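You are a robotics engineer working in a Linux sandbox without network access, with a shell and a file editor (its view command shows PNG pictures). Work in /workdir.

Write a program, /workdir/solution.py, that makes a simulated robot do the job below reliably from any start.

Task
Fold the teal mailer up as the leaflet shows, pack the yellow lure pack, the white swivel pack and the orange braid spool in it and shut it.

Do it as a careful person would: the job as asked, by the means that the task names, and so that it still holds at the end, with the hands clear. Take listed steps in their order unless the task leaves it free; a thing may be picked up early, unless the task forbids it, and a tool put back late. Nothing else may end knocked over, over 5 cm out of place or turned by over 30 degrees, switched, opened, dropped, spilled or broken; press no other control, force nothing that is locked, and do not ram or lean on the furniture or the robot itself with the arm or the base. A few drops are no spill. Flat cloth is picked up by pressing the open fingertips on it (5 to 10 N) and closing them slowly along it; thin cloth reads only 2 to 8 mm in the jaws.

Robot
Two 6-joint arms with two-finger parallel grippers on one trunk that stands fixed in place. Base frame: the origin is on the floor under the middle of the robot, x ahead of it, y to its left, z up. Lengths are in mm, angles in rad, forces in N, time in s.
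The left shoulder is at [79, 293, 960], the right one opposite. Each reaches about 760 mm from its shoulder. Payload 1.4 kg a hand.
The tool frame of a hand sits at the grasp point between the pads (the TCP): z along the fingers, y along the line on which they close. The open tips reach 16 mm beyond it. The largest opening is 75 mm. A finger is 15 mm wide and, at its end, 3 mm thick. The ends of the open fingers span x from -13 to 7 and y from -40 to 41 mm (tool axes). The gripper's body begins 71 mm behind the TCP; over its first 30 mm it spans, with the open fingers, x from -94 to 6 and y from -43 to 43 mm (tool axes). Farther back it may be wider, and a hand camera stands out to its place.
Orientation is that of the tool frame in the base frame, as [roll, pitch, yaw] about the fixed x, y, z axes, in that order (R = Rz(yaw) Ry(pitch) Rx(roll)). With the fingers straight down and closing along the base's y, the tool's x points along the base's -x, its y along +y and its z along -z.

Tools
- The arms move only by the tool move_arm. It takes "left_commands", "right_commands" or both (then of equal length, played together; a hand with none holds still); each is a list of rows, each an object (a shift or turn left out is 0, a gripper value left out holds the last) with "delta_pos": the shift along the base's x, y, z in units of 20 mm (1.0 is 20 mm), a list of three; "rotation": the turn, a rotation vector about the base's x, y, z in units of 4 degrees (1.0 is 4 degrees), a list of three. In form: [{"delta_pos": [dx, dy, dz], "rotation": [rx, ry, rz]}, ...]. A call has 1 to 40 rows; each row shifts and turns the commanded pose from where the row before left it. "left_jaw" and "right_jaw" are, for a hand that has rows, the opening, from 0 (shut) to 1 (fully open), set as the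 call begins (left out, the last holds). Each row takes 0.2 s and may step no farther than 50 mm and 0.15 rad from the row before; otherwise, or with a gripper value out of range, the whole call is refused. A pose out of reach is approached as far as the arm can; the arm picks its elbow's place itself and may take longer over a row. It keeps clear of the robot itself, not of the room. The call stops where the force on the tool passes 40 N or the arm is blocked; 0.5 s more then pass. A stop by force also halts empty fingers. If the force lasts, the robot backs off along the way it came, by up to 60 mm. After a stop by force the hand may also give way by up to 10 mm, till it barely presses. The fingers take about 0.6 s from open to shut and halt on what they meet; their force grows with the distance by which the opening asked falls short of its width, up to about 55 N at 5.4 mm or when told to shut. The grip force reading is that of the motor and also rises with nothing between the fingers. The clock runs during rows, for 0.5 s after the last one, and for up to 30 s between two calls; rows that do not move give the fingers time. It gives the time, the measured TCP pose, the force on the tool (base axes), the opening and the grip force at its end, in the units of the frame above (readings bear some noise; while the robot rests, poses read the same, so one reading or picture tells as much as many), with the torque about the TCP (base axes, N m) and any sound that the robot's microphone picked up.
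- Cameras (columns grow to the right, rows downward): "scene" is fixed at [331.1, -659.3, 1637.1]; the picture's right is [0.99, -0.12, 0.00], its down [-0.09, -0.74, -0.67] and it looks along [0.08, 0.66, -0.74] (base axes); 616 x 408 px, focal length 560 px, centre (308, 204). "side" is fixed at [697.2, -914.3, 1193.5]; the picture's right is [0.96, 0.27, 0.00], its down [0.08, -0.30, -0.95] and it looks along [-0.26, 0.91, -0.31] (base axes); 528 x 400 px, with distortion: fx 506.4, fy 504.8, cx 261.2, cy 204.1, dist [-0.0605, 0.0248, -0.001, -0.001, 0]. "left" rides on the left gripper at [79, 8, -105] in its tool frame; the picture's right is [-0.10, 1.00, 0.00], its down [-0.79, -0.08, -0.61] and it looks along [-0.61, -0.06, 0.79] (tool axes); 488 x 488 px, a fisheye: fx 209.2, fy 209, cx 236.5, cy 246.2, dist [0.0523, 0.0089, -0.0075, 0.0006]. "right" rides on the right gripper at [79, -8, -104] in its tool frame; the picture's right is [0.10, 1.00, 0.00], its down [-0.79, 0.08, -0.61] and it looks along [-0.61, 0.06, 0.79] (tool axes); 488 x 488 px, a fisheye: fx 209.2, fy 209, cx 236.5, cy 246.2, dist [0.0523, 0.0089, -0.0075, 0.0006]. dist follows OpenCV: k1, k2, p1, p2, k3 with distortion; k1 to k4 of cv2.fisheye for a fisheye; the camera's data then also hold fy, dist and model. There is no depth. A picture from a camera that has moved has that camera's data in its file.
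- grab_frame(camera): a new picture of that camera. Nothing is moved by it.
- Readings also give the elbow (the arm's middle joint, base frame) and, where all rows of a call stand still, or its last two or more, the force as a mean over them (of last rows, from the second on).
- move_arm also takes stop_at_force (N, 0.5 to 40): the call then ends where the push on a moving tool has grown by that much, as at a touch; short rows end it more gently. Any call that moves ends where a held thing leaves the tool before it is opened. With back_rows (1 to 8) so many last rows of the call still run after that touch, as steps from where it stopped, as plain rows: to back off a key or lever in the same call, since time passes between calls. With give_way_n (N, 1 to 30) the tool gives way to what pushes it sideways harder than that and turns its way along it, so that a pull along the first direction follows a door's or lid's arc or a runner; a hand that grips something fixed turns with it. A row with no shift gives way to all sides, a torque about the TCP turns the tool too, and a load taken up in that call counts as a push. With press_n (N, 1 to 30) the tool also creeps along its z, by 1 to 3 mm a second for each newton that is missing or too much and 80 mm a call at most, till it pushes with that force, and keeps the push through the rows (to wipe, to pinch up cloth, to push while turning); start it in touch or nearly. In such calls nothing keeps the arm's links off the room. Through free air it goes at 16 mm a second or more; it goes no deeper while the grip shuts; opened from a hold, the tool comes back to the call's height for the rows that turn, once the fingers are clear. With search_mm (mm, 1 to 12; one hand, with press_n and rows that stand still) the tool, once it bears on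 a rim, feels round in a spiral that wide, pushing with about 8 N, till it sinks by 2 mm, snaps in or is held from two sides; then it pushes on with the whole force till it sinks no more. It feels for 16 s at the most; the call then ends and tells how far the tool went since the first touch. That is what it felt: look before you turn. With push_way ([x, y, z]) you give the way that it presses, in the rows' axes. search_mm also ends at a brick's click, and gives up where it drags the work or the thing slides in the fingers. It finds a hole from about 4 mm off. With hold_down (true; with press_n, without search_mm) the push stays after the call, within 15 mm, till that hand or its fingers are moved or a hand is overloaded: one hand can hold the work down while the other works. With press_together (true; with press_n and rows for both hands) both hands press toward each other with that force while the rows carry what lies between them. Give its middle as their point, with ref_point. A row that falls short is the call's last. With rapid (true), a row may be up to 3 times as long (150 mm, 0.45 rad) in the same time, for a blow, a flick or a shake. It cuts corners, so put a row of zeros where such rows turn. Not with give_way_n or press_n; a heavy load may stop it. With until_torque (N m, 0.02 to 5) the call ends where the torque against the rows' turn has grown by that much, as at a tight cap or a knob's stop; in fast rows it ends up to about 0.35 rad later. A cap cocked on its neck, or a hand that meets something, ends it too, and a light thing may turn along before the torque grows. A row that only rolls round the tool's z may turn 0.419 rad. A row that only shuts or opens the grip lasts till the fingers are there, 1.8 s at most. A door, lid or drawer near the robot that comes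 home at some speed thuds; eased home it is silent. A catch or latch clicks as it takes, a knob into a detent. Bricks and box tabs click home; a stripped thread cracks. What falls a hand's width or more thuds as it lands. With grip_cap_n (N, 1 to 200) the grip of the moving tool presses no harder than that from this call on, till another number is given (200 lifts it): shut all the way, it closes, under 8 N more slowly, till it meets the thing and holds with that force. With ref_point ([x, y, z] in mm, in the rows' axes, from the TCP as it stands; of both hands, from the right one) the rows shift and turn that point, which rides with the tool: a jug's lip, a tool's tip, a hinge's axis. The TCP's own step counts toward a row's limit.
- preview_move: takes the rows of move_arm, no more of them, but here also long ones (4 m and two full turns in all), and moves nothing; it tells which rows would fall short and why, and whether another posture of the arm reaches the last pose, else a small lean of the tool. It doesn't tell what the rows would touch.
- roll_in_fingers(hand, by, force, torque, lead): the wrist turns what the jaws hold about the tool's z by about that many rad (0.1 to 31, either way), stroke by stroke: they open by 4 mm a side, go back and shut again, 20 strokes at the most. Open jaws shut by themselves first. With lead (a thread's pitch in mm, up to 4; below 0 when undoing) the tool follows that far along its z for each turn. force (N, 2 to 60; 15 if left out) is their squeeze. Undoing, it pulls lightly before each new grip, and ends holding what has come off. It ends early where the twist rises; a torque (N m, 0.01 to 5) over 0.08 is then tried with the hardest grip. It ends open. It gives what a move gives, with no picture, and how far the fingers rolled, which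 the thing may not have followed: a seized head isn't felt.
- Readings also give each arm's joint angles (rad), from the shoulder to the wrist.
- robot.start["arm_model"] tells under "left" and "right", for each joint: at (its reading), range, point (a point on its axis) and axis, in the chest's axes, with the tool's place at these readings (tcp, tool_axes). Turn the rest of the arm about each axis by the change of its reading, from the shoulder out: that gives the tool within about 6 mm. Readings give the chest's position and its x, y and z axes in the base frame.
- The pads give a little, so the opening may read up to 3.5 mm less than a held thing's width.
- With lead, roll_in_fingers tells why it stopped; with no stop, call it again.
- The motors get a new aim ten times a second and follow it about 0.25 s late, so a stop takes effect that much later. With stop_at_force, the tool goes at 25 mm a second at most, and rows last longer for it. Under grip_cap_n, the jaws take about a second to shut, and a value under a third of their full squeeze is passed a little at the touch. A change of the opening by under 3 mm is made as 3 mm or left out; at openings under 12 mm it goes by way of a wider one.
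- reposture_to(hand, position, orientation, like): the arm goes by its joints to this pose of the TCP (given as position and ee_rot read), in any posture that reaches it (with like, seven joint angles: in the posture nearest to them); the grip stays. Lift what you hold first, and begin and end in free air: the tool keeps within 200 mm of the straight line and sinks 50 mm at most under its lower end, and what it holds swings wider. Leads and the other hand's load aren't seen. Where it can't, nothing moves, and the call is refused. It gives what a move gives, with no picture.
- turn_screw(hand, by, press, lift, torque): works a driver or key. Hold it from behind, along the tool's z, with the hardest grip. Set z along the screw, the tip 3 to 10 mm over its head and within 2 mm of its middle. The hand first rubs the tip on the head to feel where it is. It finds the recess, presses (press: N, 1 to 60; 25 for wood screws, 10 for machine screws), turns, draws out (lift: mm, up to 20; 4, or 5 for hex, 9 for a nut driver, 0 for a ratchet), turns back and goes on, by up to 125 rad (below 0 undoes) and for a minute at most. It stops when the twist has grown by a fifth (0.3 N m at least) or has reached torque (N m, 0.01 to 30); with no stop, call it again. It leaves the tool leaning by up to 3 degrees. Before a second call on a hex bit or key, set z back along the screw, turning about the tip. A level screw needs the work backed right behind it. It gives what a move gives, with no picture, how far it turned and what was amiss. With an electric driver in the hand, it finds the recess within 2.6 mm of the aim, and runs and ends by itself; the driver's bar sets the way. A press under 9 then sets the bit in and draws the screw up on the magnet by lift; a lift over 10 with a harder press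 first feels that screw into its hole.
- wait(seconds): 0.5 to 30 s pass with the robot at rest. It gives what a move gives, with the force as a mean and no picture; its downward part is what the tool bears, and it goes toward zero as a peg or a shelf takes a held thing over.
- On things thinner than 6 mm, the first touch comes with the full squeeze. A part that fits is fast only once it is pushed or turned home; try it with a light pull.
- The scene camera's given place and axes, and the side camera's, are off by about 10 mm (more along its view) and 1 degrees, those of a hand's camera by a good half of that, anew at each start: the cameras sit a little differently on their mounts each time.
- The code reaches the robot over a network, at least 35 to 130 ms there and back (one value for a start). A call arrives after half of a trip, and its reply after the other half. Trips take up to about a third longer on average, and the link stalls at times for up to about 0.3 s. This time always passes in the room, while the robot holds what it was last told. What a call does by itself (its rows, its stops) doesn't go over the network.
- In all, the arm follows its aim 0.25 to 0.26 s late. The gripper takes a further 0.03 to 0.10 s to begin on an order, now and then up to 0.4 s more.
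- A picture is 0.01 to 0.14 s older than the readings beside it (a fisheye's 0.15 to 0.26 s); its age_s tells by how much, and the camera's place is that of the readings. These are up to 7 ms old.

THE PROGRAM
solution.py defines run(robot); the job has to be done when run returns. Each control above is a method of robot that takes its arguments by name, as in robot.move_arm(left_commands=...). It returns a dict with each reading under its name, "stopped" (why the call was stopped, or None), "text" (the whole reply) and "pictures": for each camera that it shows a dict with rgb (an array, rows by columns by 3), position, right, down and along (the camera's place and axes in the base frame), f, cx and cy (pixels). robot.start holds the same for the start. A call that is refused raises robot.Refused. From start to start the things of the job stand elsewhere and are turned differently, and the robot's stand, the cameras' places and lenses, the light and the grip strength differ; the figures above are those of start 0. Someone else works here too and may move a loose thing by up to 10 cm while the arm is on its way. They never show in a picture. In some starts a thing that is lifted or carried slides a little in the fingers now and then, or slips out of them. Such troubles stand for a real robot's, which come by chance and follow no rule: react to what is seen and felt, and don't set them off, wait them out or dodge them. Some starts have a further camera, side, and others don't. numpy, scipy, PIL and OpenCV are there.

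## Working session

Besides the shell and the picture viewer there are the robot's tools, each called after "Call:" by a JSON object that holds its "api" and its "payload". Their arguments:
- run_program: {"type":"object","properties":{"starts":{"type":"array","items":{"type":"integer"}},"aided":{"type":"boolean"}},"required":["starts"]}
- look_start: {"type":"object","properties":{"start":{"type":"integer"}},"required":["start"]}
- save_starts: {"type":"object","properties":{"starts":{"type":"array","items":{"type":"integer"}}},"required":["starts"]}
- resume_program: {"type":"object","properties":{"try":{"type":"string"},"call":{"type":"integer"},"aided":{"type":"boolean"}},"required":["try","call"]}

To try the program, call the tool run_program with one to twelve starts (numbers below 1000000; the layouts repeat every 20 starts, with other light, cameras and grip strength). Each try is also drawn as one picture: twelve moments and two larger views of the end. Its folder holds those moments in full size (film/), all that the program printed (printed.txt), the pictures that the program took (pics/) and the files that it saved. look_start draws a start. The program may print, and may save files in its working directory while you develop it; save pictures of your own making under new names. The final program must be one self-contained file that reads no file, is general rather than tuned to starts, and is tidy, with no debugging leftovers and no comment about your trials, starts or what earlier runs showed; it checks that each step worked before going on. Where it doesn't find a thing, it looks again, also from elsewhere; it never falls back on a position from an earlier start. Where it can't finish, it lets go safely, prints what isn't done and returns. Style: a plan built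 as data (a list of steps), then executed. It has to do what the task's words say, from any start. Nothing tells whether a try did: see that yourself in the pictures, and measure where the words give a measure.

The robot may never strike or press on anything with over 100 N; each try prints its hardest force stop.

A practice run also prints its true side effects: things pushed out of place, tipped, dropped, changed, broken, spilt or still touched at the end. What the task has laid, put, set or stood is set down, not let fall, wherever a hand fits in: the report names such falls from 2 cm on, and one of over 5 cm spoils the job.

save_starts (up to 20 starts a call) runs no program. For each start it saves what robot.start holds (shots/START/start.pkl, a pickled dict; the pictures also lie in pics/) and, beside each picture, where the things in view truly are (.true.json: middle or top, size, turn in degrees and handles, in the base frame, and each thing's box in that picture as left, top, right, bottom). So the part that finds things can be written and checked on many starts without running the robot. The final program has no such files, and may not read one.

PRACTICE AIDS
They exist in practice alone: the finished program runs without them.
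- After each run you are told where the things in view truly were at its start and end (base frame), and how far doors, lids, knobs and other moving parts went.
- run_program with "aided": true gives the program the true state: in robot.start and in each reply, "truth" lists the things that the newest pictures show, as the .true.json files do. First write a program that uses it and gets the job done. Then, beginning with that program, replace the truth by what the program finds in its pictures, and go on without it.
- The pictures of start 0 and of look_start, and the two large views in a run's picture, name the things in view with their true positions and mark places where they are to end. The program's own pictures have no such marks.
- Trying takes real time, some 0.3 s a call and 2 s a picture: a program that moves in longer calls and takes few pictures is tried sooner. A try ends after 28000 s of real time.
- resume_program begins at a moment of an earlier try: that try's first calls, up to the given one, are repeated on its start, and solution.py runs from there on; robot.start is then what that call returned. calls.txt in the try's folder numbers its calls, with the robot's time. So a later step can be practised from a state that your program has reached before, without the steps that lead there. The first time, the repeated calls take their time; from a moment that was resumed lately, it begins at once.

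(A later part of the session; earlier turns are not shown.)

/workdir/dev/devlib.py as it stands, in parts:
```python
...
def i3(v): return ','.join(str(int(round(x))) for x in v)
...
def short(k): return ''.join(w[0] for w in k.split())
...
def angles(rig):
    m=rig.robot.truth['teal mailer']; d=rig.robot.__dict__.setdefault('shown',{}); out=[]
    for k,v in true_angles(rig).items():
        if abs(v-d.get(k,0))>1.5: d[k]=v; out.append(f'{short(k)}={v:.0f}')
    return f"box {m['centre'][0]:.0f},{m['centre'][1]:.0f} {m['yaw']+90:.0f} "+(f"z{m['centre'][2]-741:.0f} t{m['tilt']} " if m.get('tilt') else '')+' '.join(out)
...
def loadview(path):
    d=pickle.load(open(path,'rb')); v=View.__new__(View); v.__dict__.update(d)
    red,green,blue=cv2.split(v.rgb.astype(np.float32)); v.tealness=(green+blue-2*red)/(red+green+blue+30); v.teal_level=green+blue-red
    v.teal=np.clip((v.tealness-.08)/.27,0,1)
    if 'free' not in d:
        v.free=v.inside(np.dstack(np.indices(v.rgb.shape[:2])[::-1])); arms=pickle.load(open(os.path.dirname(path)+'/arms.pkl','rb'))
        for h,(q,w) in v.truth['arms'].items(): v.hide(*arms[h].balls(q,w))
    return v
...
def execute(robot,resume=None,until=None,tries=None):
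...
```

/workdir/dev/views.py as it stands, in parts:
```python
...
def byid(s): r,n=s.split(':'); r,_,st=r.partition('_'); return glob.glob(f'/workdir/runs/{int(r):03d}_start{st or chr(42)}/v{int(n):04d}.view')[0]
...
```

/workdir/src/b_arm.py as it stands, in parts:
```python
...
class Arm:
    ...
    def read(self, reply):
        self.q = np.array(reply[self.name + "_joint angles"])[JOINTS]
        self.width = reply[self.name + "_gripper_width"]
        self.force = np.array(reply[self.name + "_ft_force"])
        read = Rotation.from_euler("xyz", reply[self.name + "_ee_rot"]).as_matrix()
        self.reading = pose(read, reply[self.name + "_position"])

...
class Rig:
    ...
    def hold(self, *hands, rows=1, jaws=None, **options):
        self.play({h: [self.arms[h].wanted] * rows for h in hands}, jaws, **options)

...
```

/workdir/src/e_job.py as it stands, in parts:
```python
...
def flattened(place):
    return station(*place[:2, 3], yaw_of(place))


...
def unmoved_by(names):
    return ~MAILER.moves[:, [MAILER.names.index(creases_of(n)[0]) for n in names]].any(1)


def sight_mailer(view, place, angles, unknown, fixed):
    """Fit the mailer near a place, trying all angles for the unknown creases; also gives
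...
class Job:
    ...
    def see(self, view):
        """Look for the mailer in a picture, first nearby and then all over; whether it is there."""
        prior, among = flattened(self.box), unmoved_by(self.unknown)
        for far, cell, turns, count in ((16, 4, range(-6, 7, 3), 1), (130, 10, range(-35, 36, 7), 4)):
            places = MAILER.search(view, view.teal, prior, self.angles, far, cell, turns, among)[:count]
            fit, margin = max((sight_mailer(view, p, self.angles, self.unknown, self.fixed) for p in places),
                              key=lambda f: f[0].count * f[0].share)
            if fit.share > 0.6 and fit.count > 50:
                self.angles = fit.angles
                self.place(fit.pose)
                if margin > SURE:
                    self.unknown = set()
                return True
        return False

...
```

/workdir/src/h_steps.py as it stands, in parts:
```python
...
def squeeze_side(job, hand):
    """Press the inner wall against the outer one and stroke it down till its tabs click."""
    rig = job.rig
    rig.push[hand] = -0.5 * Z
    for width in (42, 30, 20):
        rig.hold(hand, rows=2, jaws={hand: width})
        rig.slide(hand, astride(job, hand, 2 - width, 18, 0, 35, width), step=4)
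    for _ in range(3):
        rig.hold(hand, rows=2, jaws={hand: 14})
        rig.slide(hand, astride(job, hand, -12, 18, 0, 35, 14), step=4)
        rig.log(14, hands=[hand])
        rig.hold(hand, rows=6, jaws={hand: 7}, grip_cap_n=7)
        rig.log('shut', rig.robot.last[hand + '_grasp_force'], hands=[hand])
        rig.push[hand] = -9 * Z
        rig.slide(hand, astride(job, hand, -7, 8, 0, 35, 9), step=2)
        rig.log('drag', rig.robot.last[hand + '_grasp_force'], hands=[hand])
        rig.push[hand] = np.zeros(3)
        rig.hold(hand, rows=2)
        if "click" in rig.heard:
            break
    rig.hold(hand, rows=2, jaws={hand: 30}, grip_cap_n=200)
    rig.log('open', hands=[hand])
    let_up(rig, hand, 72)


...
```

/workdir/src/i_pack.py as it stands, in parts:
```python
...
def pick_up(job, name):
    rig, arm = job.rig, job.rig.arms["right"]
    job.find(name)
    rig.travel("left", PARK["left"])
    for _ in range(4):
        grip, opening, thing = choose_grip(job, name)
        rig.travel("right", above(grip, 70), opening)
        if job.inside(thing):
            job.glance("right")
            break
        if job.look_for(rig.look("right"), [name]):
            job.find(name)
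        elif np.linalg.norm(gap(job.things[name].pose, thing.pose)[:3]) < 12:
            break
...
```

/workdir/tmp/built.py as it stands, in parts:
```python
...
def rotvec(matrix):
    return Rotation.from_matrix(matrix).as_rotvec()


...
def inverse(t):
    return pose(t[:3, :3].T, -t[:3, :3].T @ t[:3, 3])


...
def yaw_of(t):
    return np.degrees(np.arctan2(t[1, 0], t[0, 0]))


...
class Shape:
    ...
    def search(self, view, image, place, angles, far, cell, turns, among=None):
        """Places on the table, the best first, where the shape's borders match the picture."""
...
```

```bash
cd /workdir; cut -c1-170 runs/068_start13/log.txt
```

```text
== roll the left side over its ears
. 555 see r take_hold:177   e -8,8,1 0,0,0 lbe~86/78 box 431,120 -1 f=89 b=88 l=-11 t=12 lfe=83 lbe=78 rfe=90 rbe=90 ro=90 rr=86 ri=93
. 563 holds -55 -54 35 2.5 box 434,119 -2 
. 567 see l hold_for:242   e -10,6,-1 0,0,1  box 434,119 -2 
. 567 holds -56 -50 38 2.5 box 434,119 -2 
. 570 see l raise_side:320   e -8,7,0 0,0,1  box 434,119 -2 
. 581 under l -12,216,4 m 4,3,1 w0 f 1,3,-1 box 436,114 -2 lo=5 lr=3 li=2
. 589 see l raise_side:335   e -10,7,1 0,-1,0 lo~91/90 box 436,114 -2 lfe=90 lbe=90 lo=90 lr=14 li=12
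. 593 over l -12,80,46 m -2,1,-2 w58 f 0,1,0 box 436,114 -2 lr=84
. 594 down l -12,77,17 m -2,-2,-2 w54 f -1,-1,3 box 436,114 -2 lr=99 li=28
. 608 see l press_rim:371   e -9,9,-2 0,0,0 lo~51/51 li~54/53 box 436,114 -2 z1 t1 lfe=87 lbe=85 lo=51 lr=55 li=53
. 612 see l roll_side:414  UNSURE e -9,8,-1 0,0,0 lo~48/51 lr~7/55 li~8/53 box 436,114 -2 z1 t1 
. 615 see l roll_side:414   e -8,7,-1 0,-1,1 lo~50/51 li~56/53 box 436,114 -2 z1 t1 
. 615 holds -56 -52 38 2.5 box 436,114 -2 z1 t1 
. 621 see l hold_for:242   e -9,7,0 0,-1,1  box 434,118 -1 z2 t1 
. 621 holds -56 -51 38 2.5 box 434,118 -1 z2 t1 
. 624 see l roll_side:399   e -9,7,-1 0,-1,1  box 434,119 -1 z2 t1 
. 626 over l -17,83,41 m -6,3,-6 w57 f 0,1,-2 box 434,119 -1 z1 t1 lfe=89 lbe=88 lo=80 lr=60 li=56
. 627 down l -16,81,13 m -6,2,-4 w54 f -2,1,2 box 434,119 -1 lo=84 li=73
. 635 14 l -16,97,14 m -4,2,-3 w14 f 3,0,-2 box 434,119 -1 lo=90 lr=70 li=107
. 636 shut 25.6 l -15,98,14 m -4,4,-3 w9 f 2,0,0 box 434,119 -1 lr=74
. 637 drag 25.7 l -15,99,11 m -4,2,3 w9 f -4,0,19 box 434,119 -1 
. 640 14 l -14,98,13 m -3,2,-4 w14 f 0,1,-2 box 434,119 -1 lr=76 li=103
. 641 shut 28.1 l -14,99,14 m -3,3,-3 w9 f 0,2,0 box 434,119 -1 lr=78
. 642 drag 28.1 l -13,99,11 m -2,2,3 w9 f -3,1,16 box 434,119 -1 
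. 645 14 l -13,97,15 m -2,1,-2 w14 f 1,1,-2 box 434,119 -1 li=101
. 646 shut 7.6 l -14,99,15 m -3,3,-2 w9 f 0,1,0 box 434,119 -1 lr=80
. 647 drag 7.7 l -13,99,8 m -2,3,1 w10 f 1,-1,12 box 434,120 -1 
. 649 open l -15,97,5 m -4,1,-2 w30 f -1,-1,0 box 434,120 -1 
. 654 see l press_rim:371  UNSURE e -9,7,-1 0,-1,1 lo~90/90 lr~94/80 li~94/99 box 434,120 -1 
. 660 rim l -12,97,60 m -1,1,-2 w0 f 1,-1,17 box 434,120 -1 lr=89 li=91
. 665 see l roll_side:414   e -9,7,-1 0,0,1 lo~90/90 li~94/91 box 434,120 -1 
```

```bash
cd /workdir; grep -hE "fold_wing:7[0-9]" runs/06[2-7]_*/log.txt | sed -E 's/.*see (.) fold_wing:[0-9]+ +/\1 /; s/box.*//' | sort; grep -hE "fold_ear:27" runs/06[6-7]_*/log.txt | grep -oE "[lr][fb]e~[0-9]+/[0-9]+" | sort | tr '\n' ' '
```

```text
l e -1,-7,-3 0,-1,-1 lw~90/89 
l e -18,8,3 1,0,3 lw~89/98 
l e -2,-6,-2 0,-1,1 lw~90/93 rr~91/82 ri~88/97 
l e -2,4,3 1,0,5 lw~84/92 
l e -21,9,4 1,-1,4 lw~86/95 
l e -6,1,-2 0,0,1 lw~90/93 
l e -9,0,2 0,-1,1 lw~79/79 
l e 19,-2,-2 1,-1,1 lw~98/100 
l e 4,-1,0 0,-1,1 lw~94/97 
l e 4,-10,-2 0,-1,0 lw~91/94 
l e 7,-7,-3 1,-1,1 lw~94/97 
l e 8,-5,-1 0,-1,1 lw~96/98 
r e -1,-1,-1 0,-1,-1 rr~91/82 ri~88/97 rw~73/75 
r e -1,-6,5 -1,-1,-2 rw~75/76 
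r e -11,3,0 0,0,0 rw~88/89 
r e -2,-1,-1 0,-1,-1 rr~91/82 ri~88/97 rw~95/99 
r e -7,7,-1 0,-1,0 rw~93/94 
r e -9,3,-1 0,0,0 rw~91/93 
r e 0,-5,2 -1,-1,-2 rw~95/97 
r e 19,5,0 -1,-1,-1 rw~96/99 
r e 3,3,-1 0,-1,-1 rw~92/93 
r e 4,-5,0 0,-1,-2 rw~76/78 
r e 4,-6,0 0,-1,-2 rw~99/101 
r e 7,-2,-2 0,0,-1 rw~93/94 
r e 8,2,-2 0,-1,-1 rw~90/91 
lbe~75/76 lbe~75/76 lbe~77/76 lbe~77/77 lbe~77/77 lbe~77/77 lbe~77/77 lbe~77/77 lbe~78/78 lbe~79/78 lbe~83/75 lbe~84/76 lbe~84/76 lbe~84/77 lbe~85/77 lbe~85/77 lbe~85/77 lbe~85/78 lbe~86/78 lfe~80/83 lfe~80/85 lfe~81/84 lfe~81/84 lfe~81/85 lfe~81/85 lfe~81/85 lfe~82/86 lfe~83/86 lfe~84/87 rbe~76/76 rbe~76/77 rbe~76/78 rbe~77/77 rbe~77/78 rbe~77/79 rbe~78/78 rbe~78/79 rbe~79/79 rbe~79/80 rfe~76/79 rfe~76/81 rfe~77/81 rfe~78/81 rfe~78/81 rfe~78/81 rfe~78/82 rfe~78/82 rfe~80/83 rfe~81/83 
```

```bash
cd /workdir; grep -E "fold_wing:7[0-9].*e -2,4,3" runs/06*/log.txt; cat > tmp/v10.py <<'E'
import sys; sys.path.insert(0,'/workdir/dev')
from views import *
for a in sys.argv[1:]:
    v=loadview(byid(a)); t=v.truth; box,ang=t['prior']; among=unmoved_by(t['unknown'])
    for p in MAILER.search(v,v.teal,flattened(box),ang,16,4,range(-6,7,3),among)[:6]:
        fit,m=sight_mailer(v,p,ang,t['unknown'],t['fixed']); e=inverse(t['box'])@fit.pose; e0=inverse(t['box'])@p
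        print(a,i3(e0[:3,3]),round(yaw_of(e0)),'->',i3(e[:3,3]),i3(np.degrees(rotvec(e[:3,:3]))),f"{fit.share:.2f} {fit.count} {fit.share*fit.count:.0f}",{short(k):round(fit.angles[k]) for k in ('left wing','lid','back')})
E
python tmp/v10.py 67_7:884 67_7:907 67_7:861
```

```text
runs/067_start6/log.txt:. 949 see l fold_wing:73   e -2,4,3 1,0,5 lw~84/92 box 404,83 13 lw=92
67_7:884 -23,4,0 5 -> -21,9,4 1,-1,4 0.63 138 87 {'lw': 86, 'l': -3, 'b': 88}
67_7:884 -26,8,0 -1 -> -10,-1,-1 0,-1,1 0.82 206 168 {'lw': 94, 'l': -1, 'b': 88}
67_7:884 -23,4,0 2 -> -11,0,-1 0,-1,1 0.81 204 166 {'lw': 94, 'l': -1, 'b': 88}
67_7:884 -26,5,0 -1 -> -10,-1,-1 0,-1,1 0.81 204 166 {'lw': 95, 'l': -1, 'b': 88}
67_7:884 -22,8,0 5 -> -21,9,4 1,0,4 0.61 132 80 {'lw': 85, 'l': -3, 'b': 88}
67_7:884 -26,8,0 2 -> -14,4,2 1,-1,3 0.70 162 114 {'lw': 89, 'l': -1, 'b': 88}
67_7:907 -20,3,0 5 -> -18,8,3 1,0,3 0.69 134 92 {'lw': 89, 'l': -2, 'b': 88}
67_7:907 -20,3,0 2 -> -10,-1,-1 0,-1,1 0.86 204 176 {'lw': 95, 'l': -1, 'b': 88}
67_7:907 -19,7,0 5 -> -18,8,3 1,0,3 0.69 134 92 {'lw': 89, 'l': -2, 'b': 88}
67_7:907 -23,8,0 -1 -> -10,-1,-1 0,-1,1 0.86 204 176 {'lw': 96, 'l': -1, 'b': 88}
67_7:907 -19,7,0 2 -> -10,-1,-1 0,-1,1 0.86 204 176 {'lw': 95, 'l': -1, 'b': 88}
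67_7:907 -24,4,0 -1 -> -10,-1,-1 0,-1,1 0.86 204 176 {'lw': 96, 'l': -1, 'b': 88}
67_7:861 -15,-6,0 0 -> -15,-1,-1 0,0,-1 0.94 166 156 {'lw': 1, 'l': -8, 'b': 88}
67_7:861 -16,-10,0 0 -> -15,-2,-1 0,0,-1 0.93 165 154 {'lw': 1, 'l': -8, 'b': 88}
67_7:861 -14,-2,0 -3 -> -15,-1,-1 0,-1,-1 0.94 166 156 {'lw': 1, 'l': -8, 'b': 88}
67_7:861 -15,-6,0 -3 -> -15,-1,-1 0,0,-1 0.94 166 156 {'lw': 1, 'l': -8, 'b': 88}
67_7:861 -18,-1,0 -6 -> -15,-1,-1 0,-1,-1 0.94 167 157 {'lw': 1, 'l': -8, 'b': 88}
67_7:861 -20,-9,0 3 -> -15,-2,-1 0,0,-1 0.93 165 154 {'lw': 1, 'l': -8, 'b': 88}
```

```bash
cd /workdir; python - <<'E'
p='src/h_steps.py'; s=open(p).read()
s=s.replace('''    for _ in range(3):
        rig.hold(hand, rows=2, jaws={hand: 14})''','''    for _ in range(4):
        rig.hold(hand, rows=2, jaws={hand: 14})''')
s=s.replace("rig.hold(hand, rows=6, jaws={hand: 7}, grip_cap_n=7)","rig.hold(hand, rows=5, jaws={hand: 9}, grip_cap_n=7)")
s=s.replace("rig.push[hand] = -9 * Z","rig.push[hand] = -7 * Z")
open(p,'w').write(s)
p='src/e_job.py'; s=open(p).read()
s=s.replace("((16, 4, range(-6, 7, 3), 1), (130","((16, 4, range(-6, 7, 3), 3), (130")
open(p,'w').write(s)
E
cat > solution.py <<'E'
import sys; sys.path.insert(0,'/workdir/dev')
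from devlib import *
def run(robot): execute(robot,tries=3)
E
cp solution.py dev/stub.py
```

```text
(no output)
```

Call:
{"api": "run_program", "payload": {"starts": [14,15,16,18,19,23], "aided": true}}

```text
start 14: the program ran to its end; ended at 1557 s after 973 calls; force stops 0; side effects: none; picture: runs/069_start14/film.png
truly, at the start (base frame, mm): teal mailer middle [366.0, 185.0, 741.0], turned -88.0 degrees; yellow lure pack middle [479.0, -177.0, 762.0], turned -90.0 degrees; teal mailer inside top [370.0, 185.0, 743.0], turned -88.0 degrees; white swivel pack middle [339.0, -188.0, 761.0], turned -90.0 degrees; orange braid spool middle [410.0, -158.0, 761.0], turned -90.0 degrees; order board middle [411.0, -178.0, 746.0], turned -90.0 degrees; teal mailer front wall middle [283.0, 182.0, 741.0], turned to 0.0 degrees (shut 90.0, open 0.0); teal mailer back wall middle [449.0, 189.0, 741.0], turned to -0.0 degrees (shut 90.0, open 0.0); teal mailer right outer wall middle [371.0, 63.0, 741.0], turned to -0.0 degrees (shut 90.0, open 0.0); teal mailer right front ear middle [289.0, 68.0, 741.0], turned to -0.0 degrees (shut 90.0, open 0.0); teal mailer left outer wall middle [361.0, 308.0, 741.0], turned to -0.0 degrees (shut 90.0, open 0.0); teal mailer right back ear middle [452.0, 75.0, 741.0], turned to 0.0 degrees (shut 90.0, open 0.0); teal mailer left front ear middle [279.0, 295.0, 741.0], turned to -0.0 degrees (shut 90.0, open 0.0); teal mailer right wall top middle [373.0, 30.0, 741.0], turned to 0.0 degrees (shut 90.0, open 0.0); teal mailer left back ear middle [443.0, 302.0, 741.0], turned to 0.0 degrees (shut 90.0, open 0.0); teal mailer left wall top middle [359.0, 340.0, 741.0], turned to 0.0 degrees (shut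 90.0, open 0.0)
truly, at the end (base frame, mm): teal mailer middle [424.0, 88.0, 741.0], turned -176.0 degrees; yellow lure pack middle [418.0, 54.0, 753.0], turned -176.0 degrees; teal mailer inside top [424.0, 84.0, 743.0], turned -176.0 degrees; white swivel pack middle [386.0, 103.0, 752.0], turned -174.0 degrees; orange braid spool middle [454.0, 107.0, 752.0], turned -178.0 degrees; order board middle [411.0, -178.0, 746.0], turned -90.0 degrees; teal mailer front wall middle [420.0, 143.0, 770.0], turned to 89.1 degrees (shut 90.0, open 0.0); teal mailer tuck flap middle [421.0, 140.0, 769.0], turned to 88.4 degrees (shut 90.0, open 0.0); teal mailer right front ear middle [332.0, 113.0, 769.0], turned to 89.5 degrees (shut 90.0, open 0.0); teal mailer right wall top middle [334.0, 82.0, 800.0], turned to 87.3 degrees (shut 90.0, open 0.0); teal mailer right lid wing middle [344.0, 82.0, 776.0], turned to 94.2 degrees (shut 90.0, open 0.0); teal mailer right outer wall middle [331.0, 82.0, 771.0], turned to 89.5 degrees (shut 90.0, open 0.0); teal mailer right inner wall middle [338.0, 82.0, 771.0], turned to 92.0 degrees (shut 90.0, open 0.0); teal mailer lid middle [424.0, 88.0, 797.0], turned to 91.2 degrees (shut 90.0, open 0.0); teal mailer right back ear middle [336.0, 53.0, 769.0], turned to 89.5 degrees (shut 90.0, open 0.0); teal mailer back wall middle [428.0, 35.0, 771.0], turned to 91.3 degrees (shut 90.0, open 0.0)
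truly, parts that move: teal mailer front wall turns from 90 (shut) to 0 (open) degrees: 0 at the start, 0 to 138.2 on the way, 89.1 at the end; teal mailer back wall turns from 90 (shut) to 0 (open) degrees: -0 at the start, -0 to 159.1 on the way, 91.3 at the end; teal mailer right outer wall turns from 90 (shut) to 0 (open) degrees: -0 at the start, -0.6 to 90.4 on the way, 89.5 at the end; teal mailer right front ear turns from 90 (shut) to 0 (open) degrees: -0 at the start, -7 to 136.1 on the way, 89.5 at the end; teal mailer left outer wall turns from 90 (shut) to 0 (open) degrees: -0 at the start, -0.1 to 90.4 on the way, 89.5 at the end; teal mailer right back ear turns from 90 (shut) to 0 (open) degrees: 0 at the start, -72.2 to 129.7 on the way, 89.5 at the end; teal mailer left front ear turns from 90 (shut) to 0 (open) degrees: -0 at the start, -7 to 146.3 on the way, 89.5 at the end; teal mailer right wall top turns from 90 (shut) to 0 (open) degrees: 0 at the start, 0 to 92.2 on the way, 87.3 at the end
[364.6 178.7 741.4] 1.66 {'left': (16, 0.88, 1.75), 'right': (16, 1.33, 2.99)}
0:111   | 1:180   | 2:205  f16 | 3:230  t13 | 4:294  b95 l-11 lbe-41 rbe-41 | Trouble trying to raise the front wall: the mailer was not found.
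5:346  f82 b91 | 6:391  f89 lfe87 | 7:408  b87 lbe77 | 8:444  rfe81 | 9:461  b81 rbe77 | SOUND 507 click, click
10:530  b88 rfe90 rbe89 ro90 rr88 ri91 | STOP 585 roll_side:411 squeeze_side:349 stopped in row 1 (left hand): the held thing left the tool; the commanded pose is now the 
STOP 589 roll_side:411 squeeze_side:352 stopped in row 3 (left hand): the held thing left the tool; the commanded pose is now the 
SOUND 592 click, click
STOP 592 roll_side:411 squeeze_side:355 stopped in row 5 (left hand): the held thing left the tool; the commanded pose is now the 
11:616  lbe90 lo90 lr91 li88 | 12:681   | 13:726   | 14:773   | 15:773   | 16:803  t61 | 17:830  rw94 | 18:876  l-2 lw91 | 19:909  l38 | 20:969  l91 t88 | 994 s

start 15: the program ran to its end; ended at 1622 s after 1001 calls; force stops 0; side effects: none; picture: runs/069_start15/film.png
truly, at the start (base frame, mm): teal mailer middle [356.0, 147.0, 741.0], turned -127.0 degrees; yellow lure pack middle [503.0, -183.0, 762.0], turned -91.0 degrees; teal mailer inside top [359.0, 145.0, 743.0], turned -127.0 degrees; white swivel pack middle [363.0, -191.0, 761.0], turned -91.0 degrees; orange braid spool middle [436.0, -162.0, 761.0], turned -91.0 degrees; order board middle [435.0, -182.0, 746.0], turned -91.0 degrees; teal mailer right lid wing middle [426.0, -34.0, 741.0], turned to 0.0 degrees (shut 90.0, open 0.0); teal mailer right back ear middle [353.0, 8.0, 741.0], turned to 0.0 degrees (shut 90.0, open 0.0); teal mailer right front ear middle [223.0, 105.0, 741.0], turned to -0.0 degrees (shut 90.0, open 0.0); teal mailer right outer wall middle [283.0, 49.0, 741.0], turned to -0.0 degrees (shut 90.0, open 0.0); teal mailer right wall top middle [263.0, 23.0, 741.0], turned to 0.0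 degrees (shut 90.0, open 0.0); teal mailer right inner wall middle [244.0, -2.0, 741.0], turned to 0.0 degrees (shut 90.0, open 0.0); teal mailer front wall middle [290.0, 197.0, 741.0], turned to 0.0 degrees (shut 90.0, open 0.0); teal mailer back wall middle [423.0, 98.0, 741.0], turned to -0.0 degrees (shut 90.0, open 0.0); teal mailer lid middle [488.0, 49.0, 741.0], turned to -0.0 degrees (shut 90.0, open 0.0); teal mailer tuck flap middle [550.0, 2.0, 741.0], turned to -0.0 degrees (shut 90.0, open 0.0)
truly, at the end (base frame, mm): teal mailer middle [421.0, 81.0, 741.0], turned -178.0 degrees; yellow lure pack middle [414.0, 47.0, 753.0], turned -178.0 degrees; teal mailer inside top [421.0, 77.0, 743.0], turned -178.0 degrees; white swivel pack middle [386.0, 94.0, 752.0], turned -179.0 degrees; orange braid spool middle [454.0, 94.0, 752.0], turned 177.0 degrees; order board middle [435.0, -182.0, 746.0], turned -91.0 degrees; teal mailer front wall middle [420.0, 136.0, 770.0], turned to 89.1 degrees (shut 90.0, open 0.0); teal mailer tuck flap middle [420.0, 133.0, 769.0], turned to 88.3 degrees (shut 90.0, open 0.0); teal mailer right wall top middle [331.0, 79.0, 799.0], turned to 91.6 degrees (shut 90.0, open 0.0); teal mailer right lid wing middle [341.0, 78.0, 776.0], turned to 93.2 degrees (shut 90.0, open 0.0); teal mailer right outer wall middle [328.0, 79.0, 771.0], turned to 89.5 degrees (shut 90.0, open 0.0); teal mailer right inner wall middle [335.0, 79.0, 771.0], turned to 87.7 degrees (shut 90.0, open 0.0); teal mailer lid middle [421.0, 81.0, 797.0], turned to 91.2 degrees (shut 90.0, open 0.0); teal mailer right back ear middle [332.0, 49.0, 769.0], turned to 89.5 degrees (shut 90.0, open 0.0); teal mailer back wall middle [423.0, 28.0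, 771.0], turned to 91.3 degrees (shut 90.0, open 0.0); teal mailer left front ear middle [511.0, 115.0, 769.0], turned to 89.5 degrees (shut 90.0, open 0.0)
truly, parts that move: teal mailer right lid wing turns from 90 (shut) to 0 (open) degrees: 0 at the start, 0 to 159.9 on the way, 93.2 at the end; teal mailer right back ear turns from 90 (shut) to 0 (open) degrees: 0 at the start, -72.6 to 133 on the way, 89.5 at the end; teal mailer right front ear turns from 90 (shut) to 0 (open) degrees: -0 at the start, -13.2 to 134.8 on the way, 89.5 at the end; teal mailer right outer wall turns from 90 (shut) to 0 (open) degrees: -0 at the start, -0.8 to 90.4 on the way, 89.5 at the end; teal mailer right wall top turns from 90 (shut) to 0 (open) degrees: 0 at the start, -0.1 to 98 on the way, 91.6 at the end; teal mailer right inner wall turns from 90 (shut) to 0 (open) degrees: 0 at the start, 0 to 110.9 on the way, 87.7 at the end; teal mailer front wall turns from 90 (shut) to 0 (open) degrees: 0 at the start, 0 to 141.2 on the way, 89.1 at the end; teal mailer back wall turns from 90 (shut) to 0 (open) degrees: -0 at the start, -0 to 159.2 on the way, 91.3 at the end
[358.5 146.1 741.4] -36.51 {'left': (16, 0.87, 2.17), 'right': (16, 0.8, 1.95)}
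0:111   | 1:202   | 2:227  f17 | 3:252  t14 | 4:314  b95 l-11 lbe-41 rbe-41 | 5:366  f84 b91 | 6:410  f89 b85 lfe85 | 7:427  lbe78 | 8:460  rfe80 | 9:479  b79 rbe79 | STOP 520 roll_side:411 squeeze_side:349 stopped in row 1 (right hand): the held thing left the tool; the commanded pose is now the
STOP 524 roll_side:411 squeeze_side:352 stopped in row 3 (right hand): the held thing left the tool; the commanded pose is now the
STOP 525 roll_side:411 squeeze_side:352 stopped in row 2 (right hand): the held thing left the tool; the commanded pose is now the
STOP 526 roll_side:411 squeeze_side:352 stopped in row 1 (right hand): the held thing left the tool; the commanded pose is now the
STOP 528 roll_side:411 squeeze_side:352 stopped in row 2 (right hand): the held thing left the tool; the commanded pose is now the
SOUND 538 click, click
STOP 538 roll_side:411 squeeze_side:355 stopped in row 6 (right hand): the held thing left the tool; the commanded pose is now the
10:562  b88 rfe90 rbe89 ro90 rr93 ri87 | STOP 613 roll_side:411 squeeze_side:346 stopped in row 2 (left hand): the held thing left the tool; the commanded pose is now the 
STOP 617 roll_side:411 squeeze_side:346 stopped in row 2 (left hand): the held thing left the tool; the commanded pose is now the 
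SOUND 624 click, click
11:642  lfe90 lbe90 lo90 lr92 li87 | 12:705   | 13:752   | 14:799   | 15:799   | 16:831  t62 | 17:856  rw94 | 18:903  lw94 | 19:936  l33 | STOP 986 tuck_in:165 stopped in row 3 (left hand): the held thing left the tool; the commanded pose is now the 
20:997  l91 t88 | 1018 s

start 16: the program ran to its end; ended at 1149 s after 767 calls; force stops 0; side effects: none; picture: runs/069_start16/film.png
truly, at the start (base frame, mm): teal mailer middle [415.0, 196.0, 741.0], turned -78.0 degrees; yellow lure pack middle [455.0, -191.0, 762.0], turned -97.0 degrees; teal mailer inside top [418.0, 197.0, 743.0], turned -78.0 degrees; white swivel pack middle [315.0, -183.0, 761.0], turned -97.0 degrees; orange braid spool middle [390.0, -162.0, 761.0], turned -97.0 degrees; teal mailer front wall middle [334.0, 179.0, 741.0], turned to 0.0 degrees (shut 90.0, open 0.0); teal mailer right front ear middle [359.0, 68.0, 741.0], turned to -0.0 degrees (shut 90.0, open 0.0); teal mailer right outer wall middle [440.0, 76.0, 741.0], turned to -0.0 degrees (shut 90.0, open 0.0); teal mailer right wall top middle [447.0, 45.0, 741.0], turned to 0.0 degrees (shut 90.0, open 0.0); teal mailer left front ear middle [311.0, 290.0, 741.0], turned to -0.0 degrees (shut 90.0, open 0.0); teal mailer right inner wall middle [454.0, 14.0, 741.0], turned to 0.0 degrees (shut 90.0, open 0.0); teal mailer back wall middle [496.0, 214.0, 741.0], turned to -0.0 degrees (shut 90.0, open 0.0); teal mailer right back ear middle [518.0, 102.0, 741.0], turned to 0.0 degrees (shut 90.0, open 0.0); teal mailer left outer wall middle [389.0, 316.0, 741.0], turned to -0.0 degrees (shut 90.0, open 0.0); teal mailer left wall top middle [382.0, 348.0, 741.0], turned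 to 0.0 degrees (shut 90.0, open 0.0); teal mailer left back ear middle [471.0, 324.0, 741.0], turned to 0.0 degrees (shut 90.0, open 0.0)
truly, at the end (base frame, mm): teal mailer middle [413.0, 97.0, 741.0], turned -88.0 degrees; yellow lure pack middle [448.0, 91.0, 753.0], turned -88.0 degrees; teal mailer inside top [417.0, 97.0, 743.0], turned -88.0 degrees; white swivel pack middle [315.0, -183.0, 761.0], turned -97.0 degrees; orange braid spool middle [390.0, -162.0, 761.0], turned -97.0 degrees; order board middle [388.0, -182.0, 746.0], turned -97.0 degrees; teal mailer left lid wing middle [475.0, 202.0, 852.0], turned to 0.1 degrees (shut 90.0, open 0.0); teal mailer left wall top middle [411.0, 187.0, 800.0], turned to 86.2 degrees (shut 90.0, open 0.0); teal mailer left front ear middle [381.0, 186.0, 769.0], turned to 89.5 degrees (shut 90.0, open 0.0); teal mailer left outer wall middle [411.0, 191.0, 771.0], turned to 89.5 degrees (shut 90.0, open 0.0); teal mailer left inner wall middle [411.0, 184.0, 771.0], turned to 93.1 degrees (shut 90.0, open 0.0); teal mailer left back ear middle [442.0, 188.0, 769.0], turned to 89.5 degrees (shut 90.0, open 0.0); teal mailer tuck flap middle [483.0, 99.0, 928.0], turned to 19.4 degrees (shut 90.0, open 0.0); teal mailer front wall middle [359.0, 96.0, 770.0], turned to 89.9 degrees (shut 90.0, open 0.0); teal mailer lid middle [478.0, 99.0, 851.0], turned to -9.9 degrees (shut 90.0, open 0.0); teal mailer right wall top middle [416.0, 7.0, 799.0], turned to 91.6 degrees (shut 90.0, open 0.0)
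truly, parts that move: teal mailer front wall turns from 90 (shut) to 0 (open) degrees: 0 at the start, 0 to 141 on the way, 89.9 at the end; teal mailer right front ear turns from 90 (shut) to 0 (open) degrees: -0 at the start, -12.8 to 133.5 on the way, 89.5 at the end; teal mailer right outer wall turns from 90 (shut) to 0 (open) degrees: -0 at the start, -0.4 to 90.4 on the way, 89.5 at the end; teal mailer right wall top turns from 90 (shut) to 0 (open) degrees: 0 at the start, 0 to 96.4 on the way, 91.6 at the end; teal mailer left front ear turns from 90 (shut) to 0 (open) degrees: -0 at the start, -12.8 to 142 on the way, 89.5 at the end; teal mailer right inner wall turns from 90 (shut) to 0 (open) degrees: 0 at the start, 0 to 110.5 on the way, 87.7 at the end; teal mailer back wall turns from 90 (shut) to 0 (open) degrees: -0 at the start, -0 to 158 on the way, 89.4 at the end; teal mailer right back ear turns from 90 (shut) to 0 (open) degrees: 0 at the start, -68.7 to 132.1 on the way, 89.5 at the end
[408.1 201.1 741.4] 12.74 {'left': (16, 1.2, 4.48), 'right': (16, 1.03, 2.38)}
0:111   | 1:189   | 2:214  f16 | 3:238  t13 | 4:304  b94 l-10 t19 lbe-39 rbe-39 | 5:355  f84 | 6:400  f89 b87 lfe84 | 7:417  lbe77 | 8:451  rfe79 | 9:468  b80 rbe78 | STOP 507 roll_side:411 squeeze_side:346 stopped in row 2 (right hand): the held thing left the tool; the commanded pose is now the
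STOP 511 roll_side:411 squeeze_side:349 stopped in row 1 (right hand): the held thing left the tool; the commanded pose is now the
STOP 515 roll_side:411 squeeze_side:352 stopped in row 4 (right hand): the held thing left the tool; the commanded pose is now the
SOUND 523 click, click
10:545  b88 rfe90 rbe89 ro90 rr92 ri87 | STOP 598 roll_side:411 squeeze_side:349 stopped in row 1 (left hand): the held thing left the tool; the commanded pose is now the 
SOUND 603 click, click
11:625  lfe90 lbe90 lo90 lr86 li93 | 12:694   | Trouble trying to pack the white swivel pack: the arm was stopped: out of reach.
Trouble trying to pack the white swivel pack: the arm was stopped: out of reach.
Trouble trying to pack the white swivel pack: the arm was stopped: out of reach.
13:758 FAILED pack the white swivel pack  | 719 s

start 18: the program ran to its end; ended at 1622 s after 992 calls; force stops 0; side effects: none; picture: runs/069_start18/film.png
truly, at the start (base frame, mm): teal mailer middle [381.0, 178.0, 741.0], turned -97.0 degrees; yellow lure pack middle [469.0, -173.0, 762.0], turned -81.0 degrees; teal mailer inside top [385.0, 177.0, 743.0], turned -97.0 degrees; white swivel pack middle [332.0, -205.0, 761.0], turned -81.0 degrees; orange braid spool middle [398.0, -164.0, 761.0], turned -81.0 degrees; teal mailer right front ear middle [286.0, 75.0, 741.0], turned to -0.0 degrees (shut 90.0, open 0.0); teal mailer right outer wall middle [366.0, 56.0, 741.0], turned to -0.0 degrees (shut 90.0, open 0.0); teal mailer front wall middle [298.0, 187.0, 741.0], turned to 0.0 degrees (shut 90.0, open 0.0); teal mailer right wall top middle [362.0, 24.0, 741.0], turned to 0.0 degrees (shut 90.0, open 0.0); teal mailer right inner wall middle [358.0, -8.0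, 741.0], turned to 0.0 degrees (shut 90.0, open 0.0); teal mailer right back ear middle [448.0, 55.0, 741.0], turned to 0.0 degrees (shut 90.0, open 0.0); teal mailer back wall middle [463.0, 168.0, 741.0], turned to -0.0 degrees (shut 90.0, open 0.0); teal mailer left front ear middle [313.0, 300.0, 741.0], turned to -0.0 degrees (shut 90.0, open 0.0); teal mailer left outer wall middle [395.0, 299.0, 741.0], turned to -0.0 degrees (shut 90.0, open 0.0); teal mailer right lid wing middle [532.0, 56.0, 741.0], turned to 0.0 degrees (shut 90.0, open 0.0); teal mailer lid middle [544.0, 158.0, 741.0], turned to -0.0 degrees (shut 90.0, open 0.0)
truly, at the end (base frame, mm): teal mailer middle [420.0, 81.0, 741.0], turned -178.0 degrees; yellow lure pack middle [414.0, 47.0, 753.0], turned -178.0 degrees; teal mailer inside top [420.0, 77.0, 743.0], turned -178.0 degrees; white swivel pack middle [384.0, 93.0, 752.0], turned -179.0 degrees; orange braid spool middle [450.0, 95.0, 752.0], turned -170.0 degrees; order board middle [401.0, -184.0, 746.0], turned -81.0 degrees; teal mailer front wall middle [418.0, 136.0, 770.0], turned to 89.1 degrees (shut 90.0, open 0.0); teal mailer tuck flap middle [418.0, 133.0, 771.0], turned to 89.0 degrees (shut 90.0, open 0.0); teal mailer right front ear middle [329.0, 108.0, 770.0], turned to 89.5 degrees (shut 90.0, open 0.0); teal mailer right wall top middle [330.0, 78.0, 800.0], turned to 86.5 degrees (shut 90.0, open 0.0); teal mailer right lid wing middle [340.0, 78.0, 777.0], turned to 93.9 degrees (shut 90.0, open 0.0); teal mailer right outer wall middle [327.0, 78.0, 771.0], turned to 89.5 degrees (shut 90.0, open 0.0); teal mailer right inner wall middle [334.0, 78.0, 771.0], turned to 92.7 degrees (shut 90.0, open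 0.0); teal mailer lid middle [420.0, 81.0, 798.0], turned to 90.5 degrees (shut 90.0, open 0.0); teal mailer right back ear middle [331.0, 48.0, 769.0], turned to 89.5 degrees (shut 90.0, open 0.0); teal mailer left front ear middle [509.0, 115.0, 770.0], turned to 89.5 degrees (shut 90.0, open 0.0)
truly, parts that move: teal mailer right front ear turns from 90 (shut) to 0 (open) degrees: -0 at the start, -10.5 to 137.5 on the way, 89.5 at the end; teal mailer right outer wall turns from 90 (shut) to 0 (open) degrees: -0 at the start, -0.5 to 90.4 on the way, 89.5 at the end; teal mailer front wall turns from 90 (shut) to 0 (open) degrees: 0 at the start, 0 to 139.9 on the way, 89.1 at the end; teal mailer right wall top turns from 90 (shut) to 0 (open) degrees: 0 at the start, -0.1 to 94.6 on the way, 86.5 at the end; teal mailer right inner wall turns from 90 (shut) to 0 (open) degrees: 0 at the start, 0 to 108.3 on the way, 92.7 at the end; teal mailer right back ear turns from 90 (shut) to 0 (open) degrees: 0 at the start, -70.4 to 131.4 on the way, 89.5 at the end; teal mailer back wall turns from 90 (shut) to 0 (open) degrees: -0 at the start, -0.1 to 158.5 on the way, 91.3 at the end; teal mailer left front ear turns from 90 (shut) to 0 (open) degrees: -0 at the start, -10.5 to 145.3 on the way, 89.5 at the end
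[384.6 184.5 741.4] -5.95 {'left': (16, 1.04, 2.28), 'right': (16, 1.09, 2.95)}
0:111   | 1:200   | 2:224  f11 | 3:249  t13 | 286 see l raise_back_wall:125 LOST UNSURE e 6,-6,-1 0,0,1 b~66/67
Trouble trying to raise the back wall: the mailer does not look as it should.
4:334  b95 l-10 lbe-40 rbe-40 | 5:386  f83 b90 | 6:430  f90 lfe86 | 7:448  lbe76 | 8:482  rfe82 | 9:499  b79 rbe78 | STOP 534 roll_side:411 squeeze_side:346 stopped in row 2 (right hand): the held thing left the tool; the commanded pose is now the
STOP 541 roll_side:411 squeeze_side:355 stopped in row 4 (right hand): the held thing left the tool; the commanded pose is now the
SOUND 543 click, click
10:565  b88 rfe90 rbe89 ro90 rr87 ri92 | STOP 615 roll_side:411 squeeze_side:346 stopped in row 2 (left hand): the held thing left the tool; the commanded pose is now the 
STOP 619 roll_side:411 squeeze_side:346 stopped in row 2 (left hand): the held thing left the tool; the commanded pose is now the 
STOP 623 roll_side:411 squeeze_side:349 stopped in row 2 (left hand): the held thing left the tool; the commanded pose is now the 
SOUND 628 click, click
11:650  lbe90 lo90 lr92 li88 | 12:715   | 13:757   | 14:802   | 15:802   | 16:832  t62 | 17:857  rw94 | 18:904  l-2 lw93 | 19:937  l37 | 20:988  l90 t89 | 1035 s

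start 19: the program ran to its end; ended at 1570 s after 983 calls; force stops 0; side effects: none; picture: runs/069_start19/film.png
truly, at the start (base frame, mm): teal mailer middle [370.0, 129.0, 741.0], turned -100.0 degrees; yellow lure pack middle [501.0, -157.0, 762.0], turned -74.0 degrees; teal mailer inside top [374.0, 128.0, 743.0], turned -100.0 degrees; white swivel pack middle [369.0, -205.0, 761.0], turned -74.0 degrees; orange braid spool middle [430.0, -156.0, 761.0], turned -74.0 degrees; teal mailer front wall middle [288.0, 144.0, 741.0], turned to 0.0 degrees (shut 90.0, open 0.0); teal mailer right front ear middle [269.0, 32.0, 741.0], turned to -0.0 degrees (shut 90.0, open 0.0); teal mailer left front ear middle [310.0, 255.0, 741.0], turned to -0.0 degrees (shut 90.0, open 0.0); teal mailer right outer wall middle [348.0, 9.0, 741.0], turned to -0.0 degrees (shut 90.0, open 0.0); teal mailer left outer wall middle [392.0, 250.0, 741.0], turned to -0.0 degrees (shut 90.0, open 0.0); teal mailer back wall middle [452.0, 114.0, 741.0], turned to -0.0 degrees (shut 90.0, open 0.0); teal mailer right wall top middle [343.0, -23.0, 741.0], turned to 0.0 degrees (shut 90.0, open 0.0); teal mailer left wall top middle [397.0, 282.0, 741.0], turned to 0.0 degrees (shut 90.0, open 0.0); teal mailer right back ear middle [430.0, 3.0, 741.0], turned to 0.0 degrees (shut 90.0, open 0.0); teal mailer left back ear middle [470.0, 227.0, 741.0], turned to 0.0 degrees (shut 90.0, open 0.0); teal mailer right inner wall middle [337.0, -55.0, 741.0], turned to 0.0 degrees (shut 90.0, open 0.0)
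truly, at the end (base frame, mm): teal mailer middle [425.0, 70.0, 741.0], turned -179.0 degrees; yellow lure pack middle [417.0, 37.0, 753.0], turned -178.0 degrees; teal mailer inside top [425.0, 66.0, 743.0], turned -179.0 degrees; white swivel pack middle [388.0, 85.0, 752.0], turned -179.0 degrees; orange braid spool middle [456.0, 87.0, 752.0], turned -164.0 degrees; order board middle [435.0, -177.0, 746.0], turned -74.0 degrees; teal mailer front wall middle [424.0, 125.0, 770.0], turned to 89.1 degrees (shut 90.0, open 0.0); teal mailer tuck flap middle [424.0, 122.0, 769.0], turned to 88.3 degrees (shut 90.0, open 0.0); teal mailer right front ear middle [334.0, 99.0, 769.0], turned to 89.5 degrees (shut 90.0, open 0.0); teal mailer right wall top middle [335.0, 68.0, 799.0], turned to 91.8 degrees (shut 90.0, open 0.0); teal mailer right lid wing middle [344.0, 68.0, 776.0], turned to 91.5 degrees (shut 90.0, open 0.0); teal mailer right outer wall middle [331.0, 68.0, 771.0], turned to 89.5 degrees (shut 90.0, open 0.0); teal mailer right inner wall middle [339.0, 68.0, 771.0], turned to 87.5 degrees (shut 90.0, open 0.0); teal mailer lid middle [425.0, 70.0, 797.0], turned to 91.2 degrees (shut 90.0, open 0.0); teal mailer right back ear middle [336.0, 38.0, 769.0], turned to 89.5 degrees (shut 90.0, open 0.0); teal mailer back wall middle [426.0, 17.0, 771.0], turned to 91.3 degrees (shut 90.0, open 0.0)
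truly, parts that move: teal mailer front wall turns from 90 (shut) to 0 (open) degrees: 0 at the start, 0 to 138.4 on the way, 89.1 at the end; teal mailer right front ear turns from 90 (shut) to 0 (open) degrees: -0 at the start, -7.5 to 139.8 on the way, 89.5 at the end; teal mailer left front ear turns from 90 (shut) to 0 (open) degrees: -0 at the start, -7.5 to 146.4 on the way, 89.5 at the end; teal mailer right outer wall turns from 90 (shut) to 0 (open) degrees: -0 at the start, -0 to 90.4 on the way, 89.5 at the end; teal mailer left outer wall turns from 90 (shut) to 0 (open) degrees: -0 at the start, -0.1 to 90.4 on the way, 89.6 at the end; teal mailer back wall turns from 90 (shut) to 0 (open) degrees: -0 at the start, -0 to 159 on the way, 91.3 at the end; teal mailer right wall top turns from 90 (shut) to 0 (open) degrees: 0 at the start, 0 to 94.8 on the way, 91.8 at the end; teal mailer left wall top turns from 90 (shut) to 0 (open) degrees: 0 at the start, 0 to 99.2 on the way, 80.9 at the end
[364.8 134.1 741.4] -9.35 {'left': (16, 1.13, 2.97), 'right': (16, 0.95, 2.52)}
0:111   | 1:210   | 2:234  f9 | 3:257  t13 | 4:321  b95 l-11 t19 lbe-41 rbe-41 | Trouble trying to raise the front wall: the mailer was not found.
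5:373  f82 b91 | 6:416  f88 b84 lfe87 | 7:433  lbe78 | 8:465  rfe83 | 9:482  rbe77 | SOUND 525 click, click
10:548  rfe90 rbe89 ro90 rr93 ri86 | STOP 601 roll_side:411 squeeze_side:346 stopped in row 2 (left hand): the held thing left the tool; the commanded pose is now the 
STOP 602 roll_side:411 squeeze_side:346 stopped in row 1 (left hand): the held thing left the tool; the commanded pose is now the 
STOP 606 roll_side:411 squeeze_side:347 stopped in row 2 (left hand): the held thing left the tool; the commanded pose is now the 
STOP 612 roll_side:411 squeeze_side:355 stopped in row 6 (left hand): the held thing left the tool; the commanded pose is now the 
SOUND 614 click, click
11:633  b89 lbe90 lo90 lr80 li99 | 12:698   | 13:744   | 14:791   | 15:791   | 16:823  t60 | 17:847  rw92 | 18:894  l-2 lw93 | 19:927  l37 | 20:979  l91 t88 | 1014 s

start 23: the program ran to its end; ended at 498 s after 337 calls; force stops 0; side effects: none; picture: runs/069_start23/film.png
truly, at the start (base frame, mm): teal mailer middle [395.0, 191.0, 741.0], turned -107.0 degrees; yellow lure pack middle [460.0, -189.0, 762.0], turned -89.0 degrees; teal mailer inside top [399.0, 189.0, 743.0], turned -107.0 degrees; white swivel pack middle [320.0, -201.0, 761.0], turned -89.0 degrees; orange braid spool middle [391.0, -170.0, 761.0], turned -89.0 degrees; order board middle [392.0, -190.0, 746.0], turned -89.0 degrees; teal mailer right front ear middle [284.0, 106.0, 741.0], turned to -0.0 degrees (shut 90.0, open 0.0); teal mailer right inner wall middle [341.0, 12.0, 741.0], turned to 0.0 degrees (shut 90.0, open 0.0); teal mailer right outer wall middle [360.0, 73.0, 741.0], turned to -0.0 degrees (shut 90.0, open 0.0); teal mailer right wall top middle [350.0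, 42.0, 741.0], turned to 0.0 degrees (shut 90.0, open 0.0); teal mailer front wall middle [316.0, 215.0, 741.0], turned to 0.0 degrees (shut 90.0, open 0.0); teal mailer right back ear middle [440.0, 58.0, 741.0], turned to 0.0 degrees (shut 90.0, open 0.0); teal mailer right lid wing middle [523.0, 44.0, 741.0], turned to 0.0 degrees (shut 90.0, open 0.0); teal mailer back wall middle [475.0, 166.0, 741.0], turned to -0.0 degrees (shut 90.0, open 0.0); teal mailer left front ear middle [351.0, 323.0, 741.0], turned to -0.0 degrees (shut 90.0, open 0.0); teal mailer left outer wall middle [431.0, 308.0, 741.0], turned to -0.0 degrees (shut 90.0, open 0.0)
truly, at the end (base frame, mm): teal mailer middle [382.0, 143.0, 742.0], turned 12.0 degrees; yellow lure pack middle [460.0, -189.0, 762.0], turned -89.0 degrees; teal mailer inside top [381.0, 147.0, 743.0], turned 12.0 degrees; white swivel pack middle [320.0, -201.0, 761.0], turned -89.0 degrees; orange braid spool middle [391.0, -170.0, 761.0], turned -89.0 degrees; teal mailer tuck flap middle [332.0, 380.0, 742.0], turned to -0.0 degrees (shut 90.0, open 0.0); teal mailer lid middle [348.0, 304.0, 742.0], turned to -0.0 degrees (shut 90.0, open 0.0); teal mailer left lid wing middle [247.0, 284.0, 742.0], turned to 0.4 degrees (shut 90.0, open 0.0); order board middle [392.0, -190.0, 746.0], turned -89.0 degrees; teal mailer right lid wing middle [449.0, 326.0, 742.0], turned to 0.2 degrees (shut 90.0, open 0.0); teal mailer back wall middle [365.0, 225.0, 742.0], turned to -0.0 degrees (shut 90.0, open 0.0); teal mailer left back ear middle [254.0, 200.0, 742.0], turned to 0.5 degrees (shut 90.0, open 0.0); teal mailer right back ear middle [477.0, 247.0, 742.0], turned to 0.3 degrees (shut 90.0, open 0.0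); teal mailer left outer wall middle [262.0, 118.0, 742.0], turned to 0.5 degrees (shut 90.0, open 0.0); teal mailer left wall top middle [231.0, 112.0, 742.0], turned to -0.0 degrees (shut 90.0, open 0.0); teal mailer right outer wall middle [502.0, 169.0, 742.0], turned to 0.2 degrees (shut 90.0, open 0.0)
truly, parts that move: teal mailer right front ear turns from 90 (shut) to 0 (open) degrees: -0 at the start, -0 to -0 on the way, 0 at the end; teal mailer right inner wall turns from 90 (shut) to 0 (open) degrees: 0 at the start, -0.1 to 0 on the way, -0.1 at the end; teal mailer right outer wall turns from 90 (shut) to 0 (open) degrees: -0 at the start, -0 to 0.2 on the way, 0.2 at the end; teal mailer right wall top turns from 90 (shut) to 0 (open) degrees: 0 at the start, -0.3 to 0 on the way, -0.2 at the end; teal mailer front wall turns from 90 (shut) to 0 (open) degrees: 0 at the start, 0 to 33.8 on the way, 15.2 at the end; teal mailer right back ear turns from 90 (shut) to 0 (open) degrees: 0 at the start, 0 to 0.4 on the way, 0.3 at the end; teal mailer right lid wing turns from 90 (shut) to 0 (open) degrees: 0 at the start, 0 to 0.3 on the way, 0.2 at the end; teal mailer back wall turns from 90 (shut) to 0 (open) degrees: -0 at the start, -0.1 to -0 on the way, -0 at the end
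[393.  197.  741.4] -16.32 {'left': (16, 0.78, 2.4), 'right': (16, 0.99, 3.34)}
0:111   | 1:211   | 2:232  f15 | 3:254   | Trouble trying to raise the back wall: the lid did not come up.
301 see l  LOST  e 13,5,-1 0,0,4 b~25/-0
307 see l start_flap:79 LOST  e 7,0,-3 0,0,1 b~24/-0
Trouble trying to raise the back wall: the mailer does not look as it should.
313 see l  LOST  e 7,0,-3 0,0,1 b~24/-0
316 see l  LOST  e 7,0,-3 0,0,1 b~24/-0
322 see l start_flap:79 LOST  e 7,0,-3 0,0,1 b~24/-0
Trouble trying to raise the back wall: the mailer does not look as it should.
4:322 FAILED raise the back wall  | 328 see l  LOST  e 7,0,-3 0,0,1 b~24/-0
331 see l  LOST  e 7,0,-3 0,0,1 b~24/-0
280 s
```

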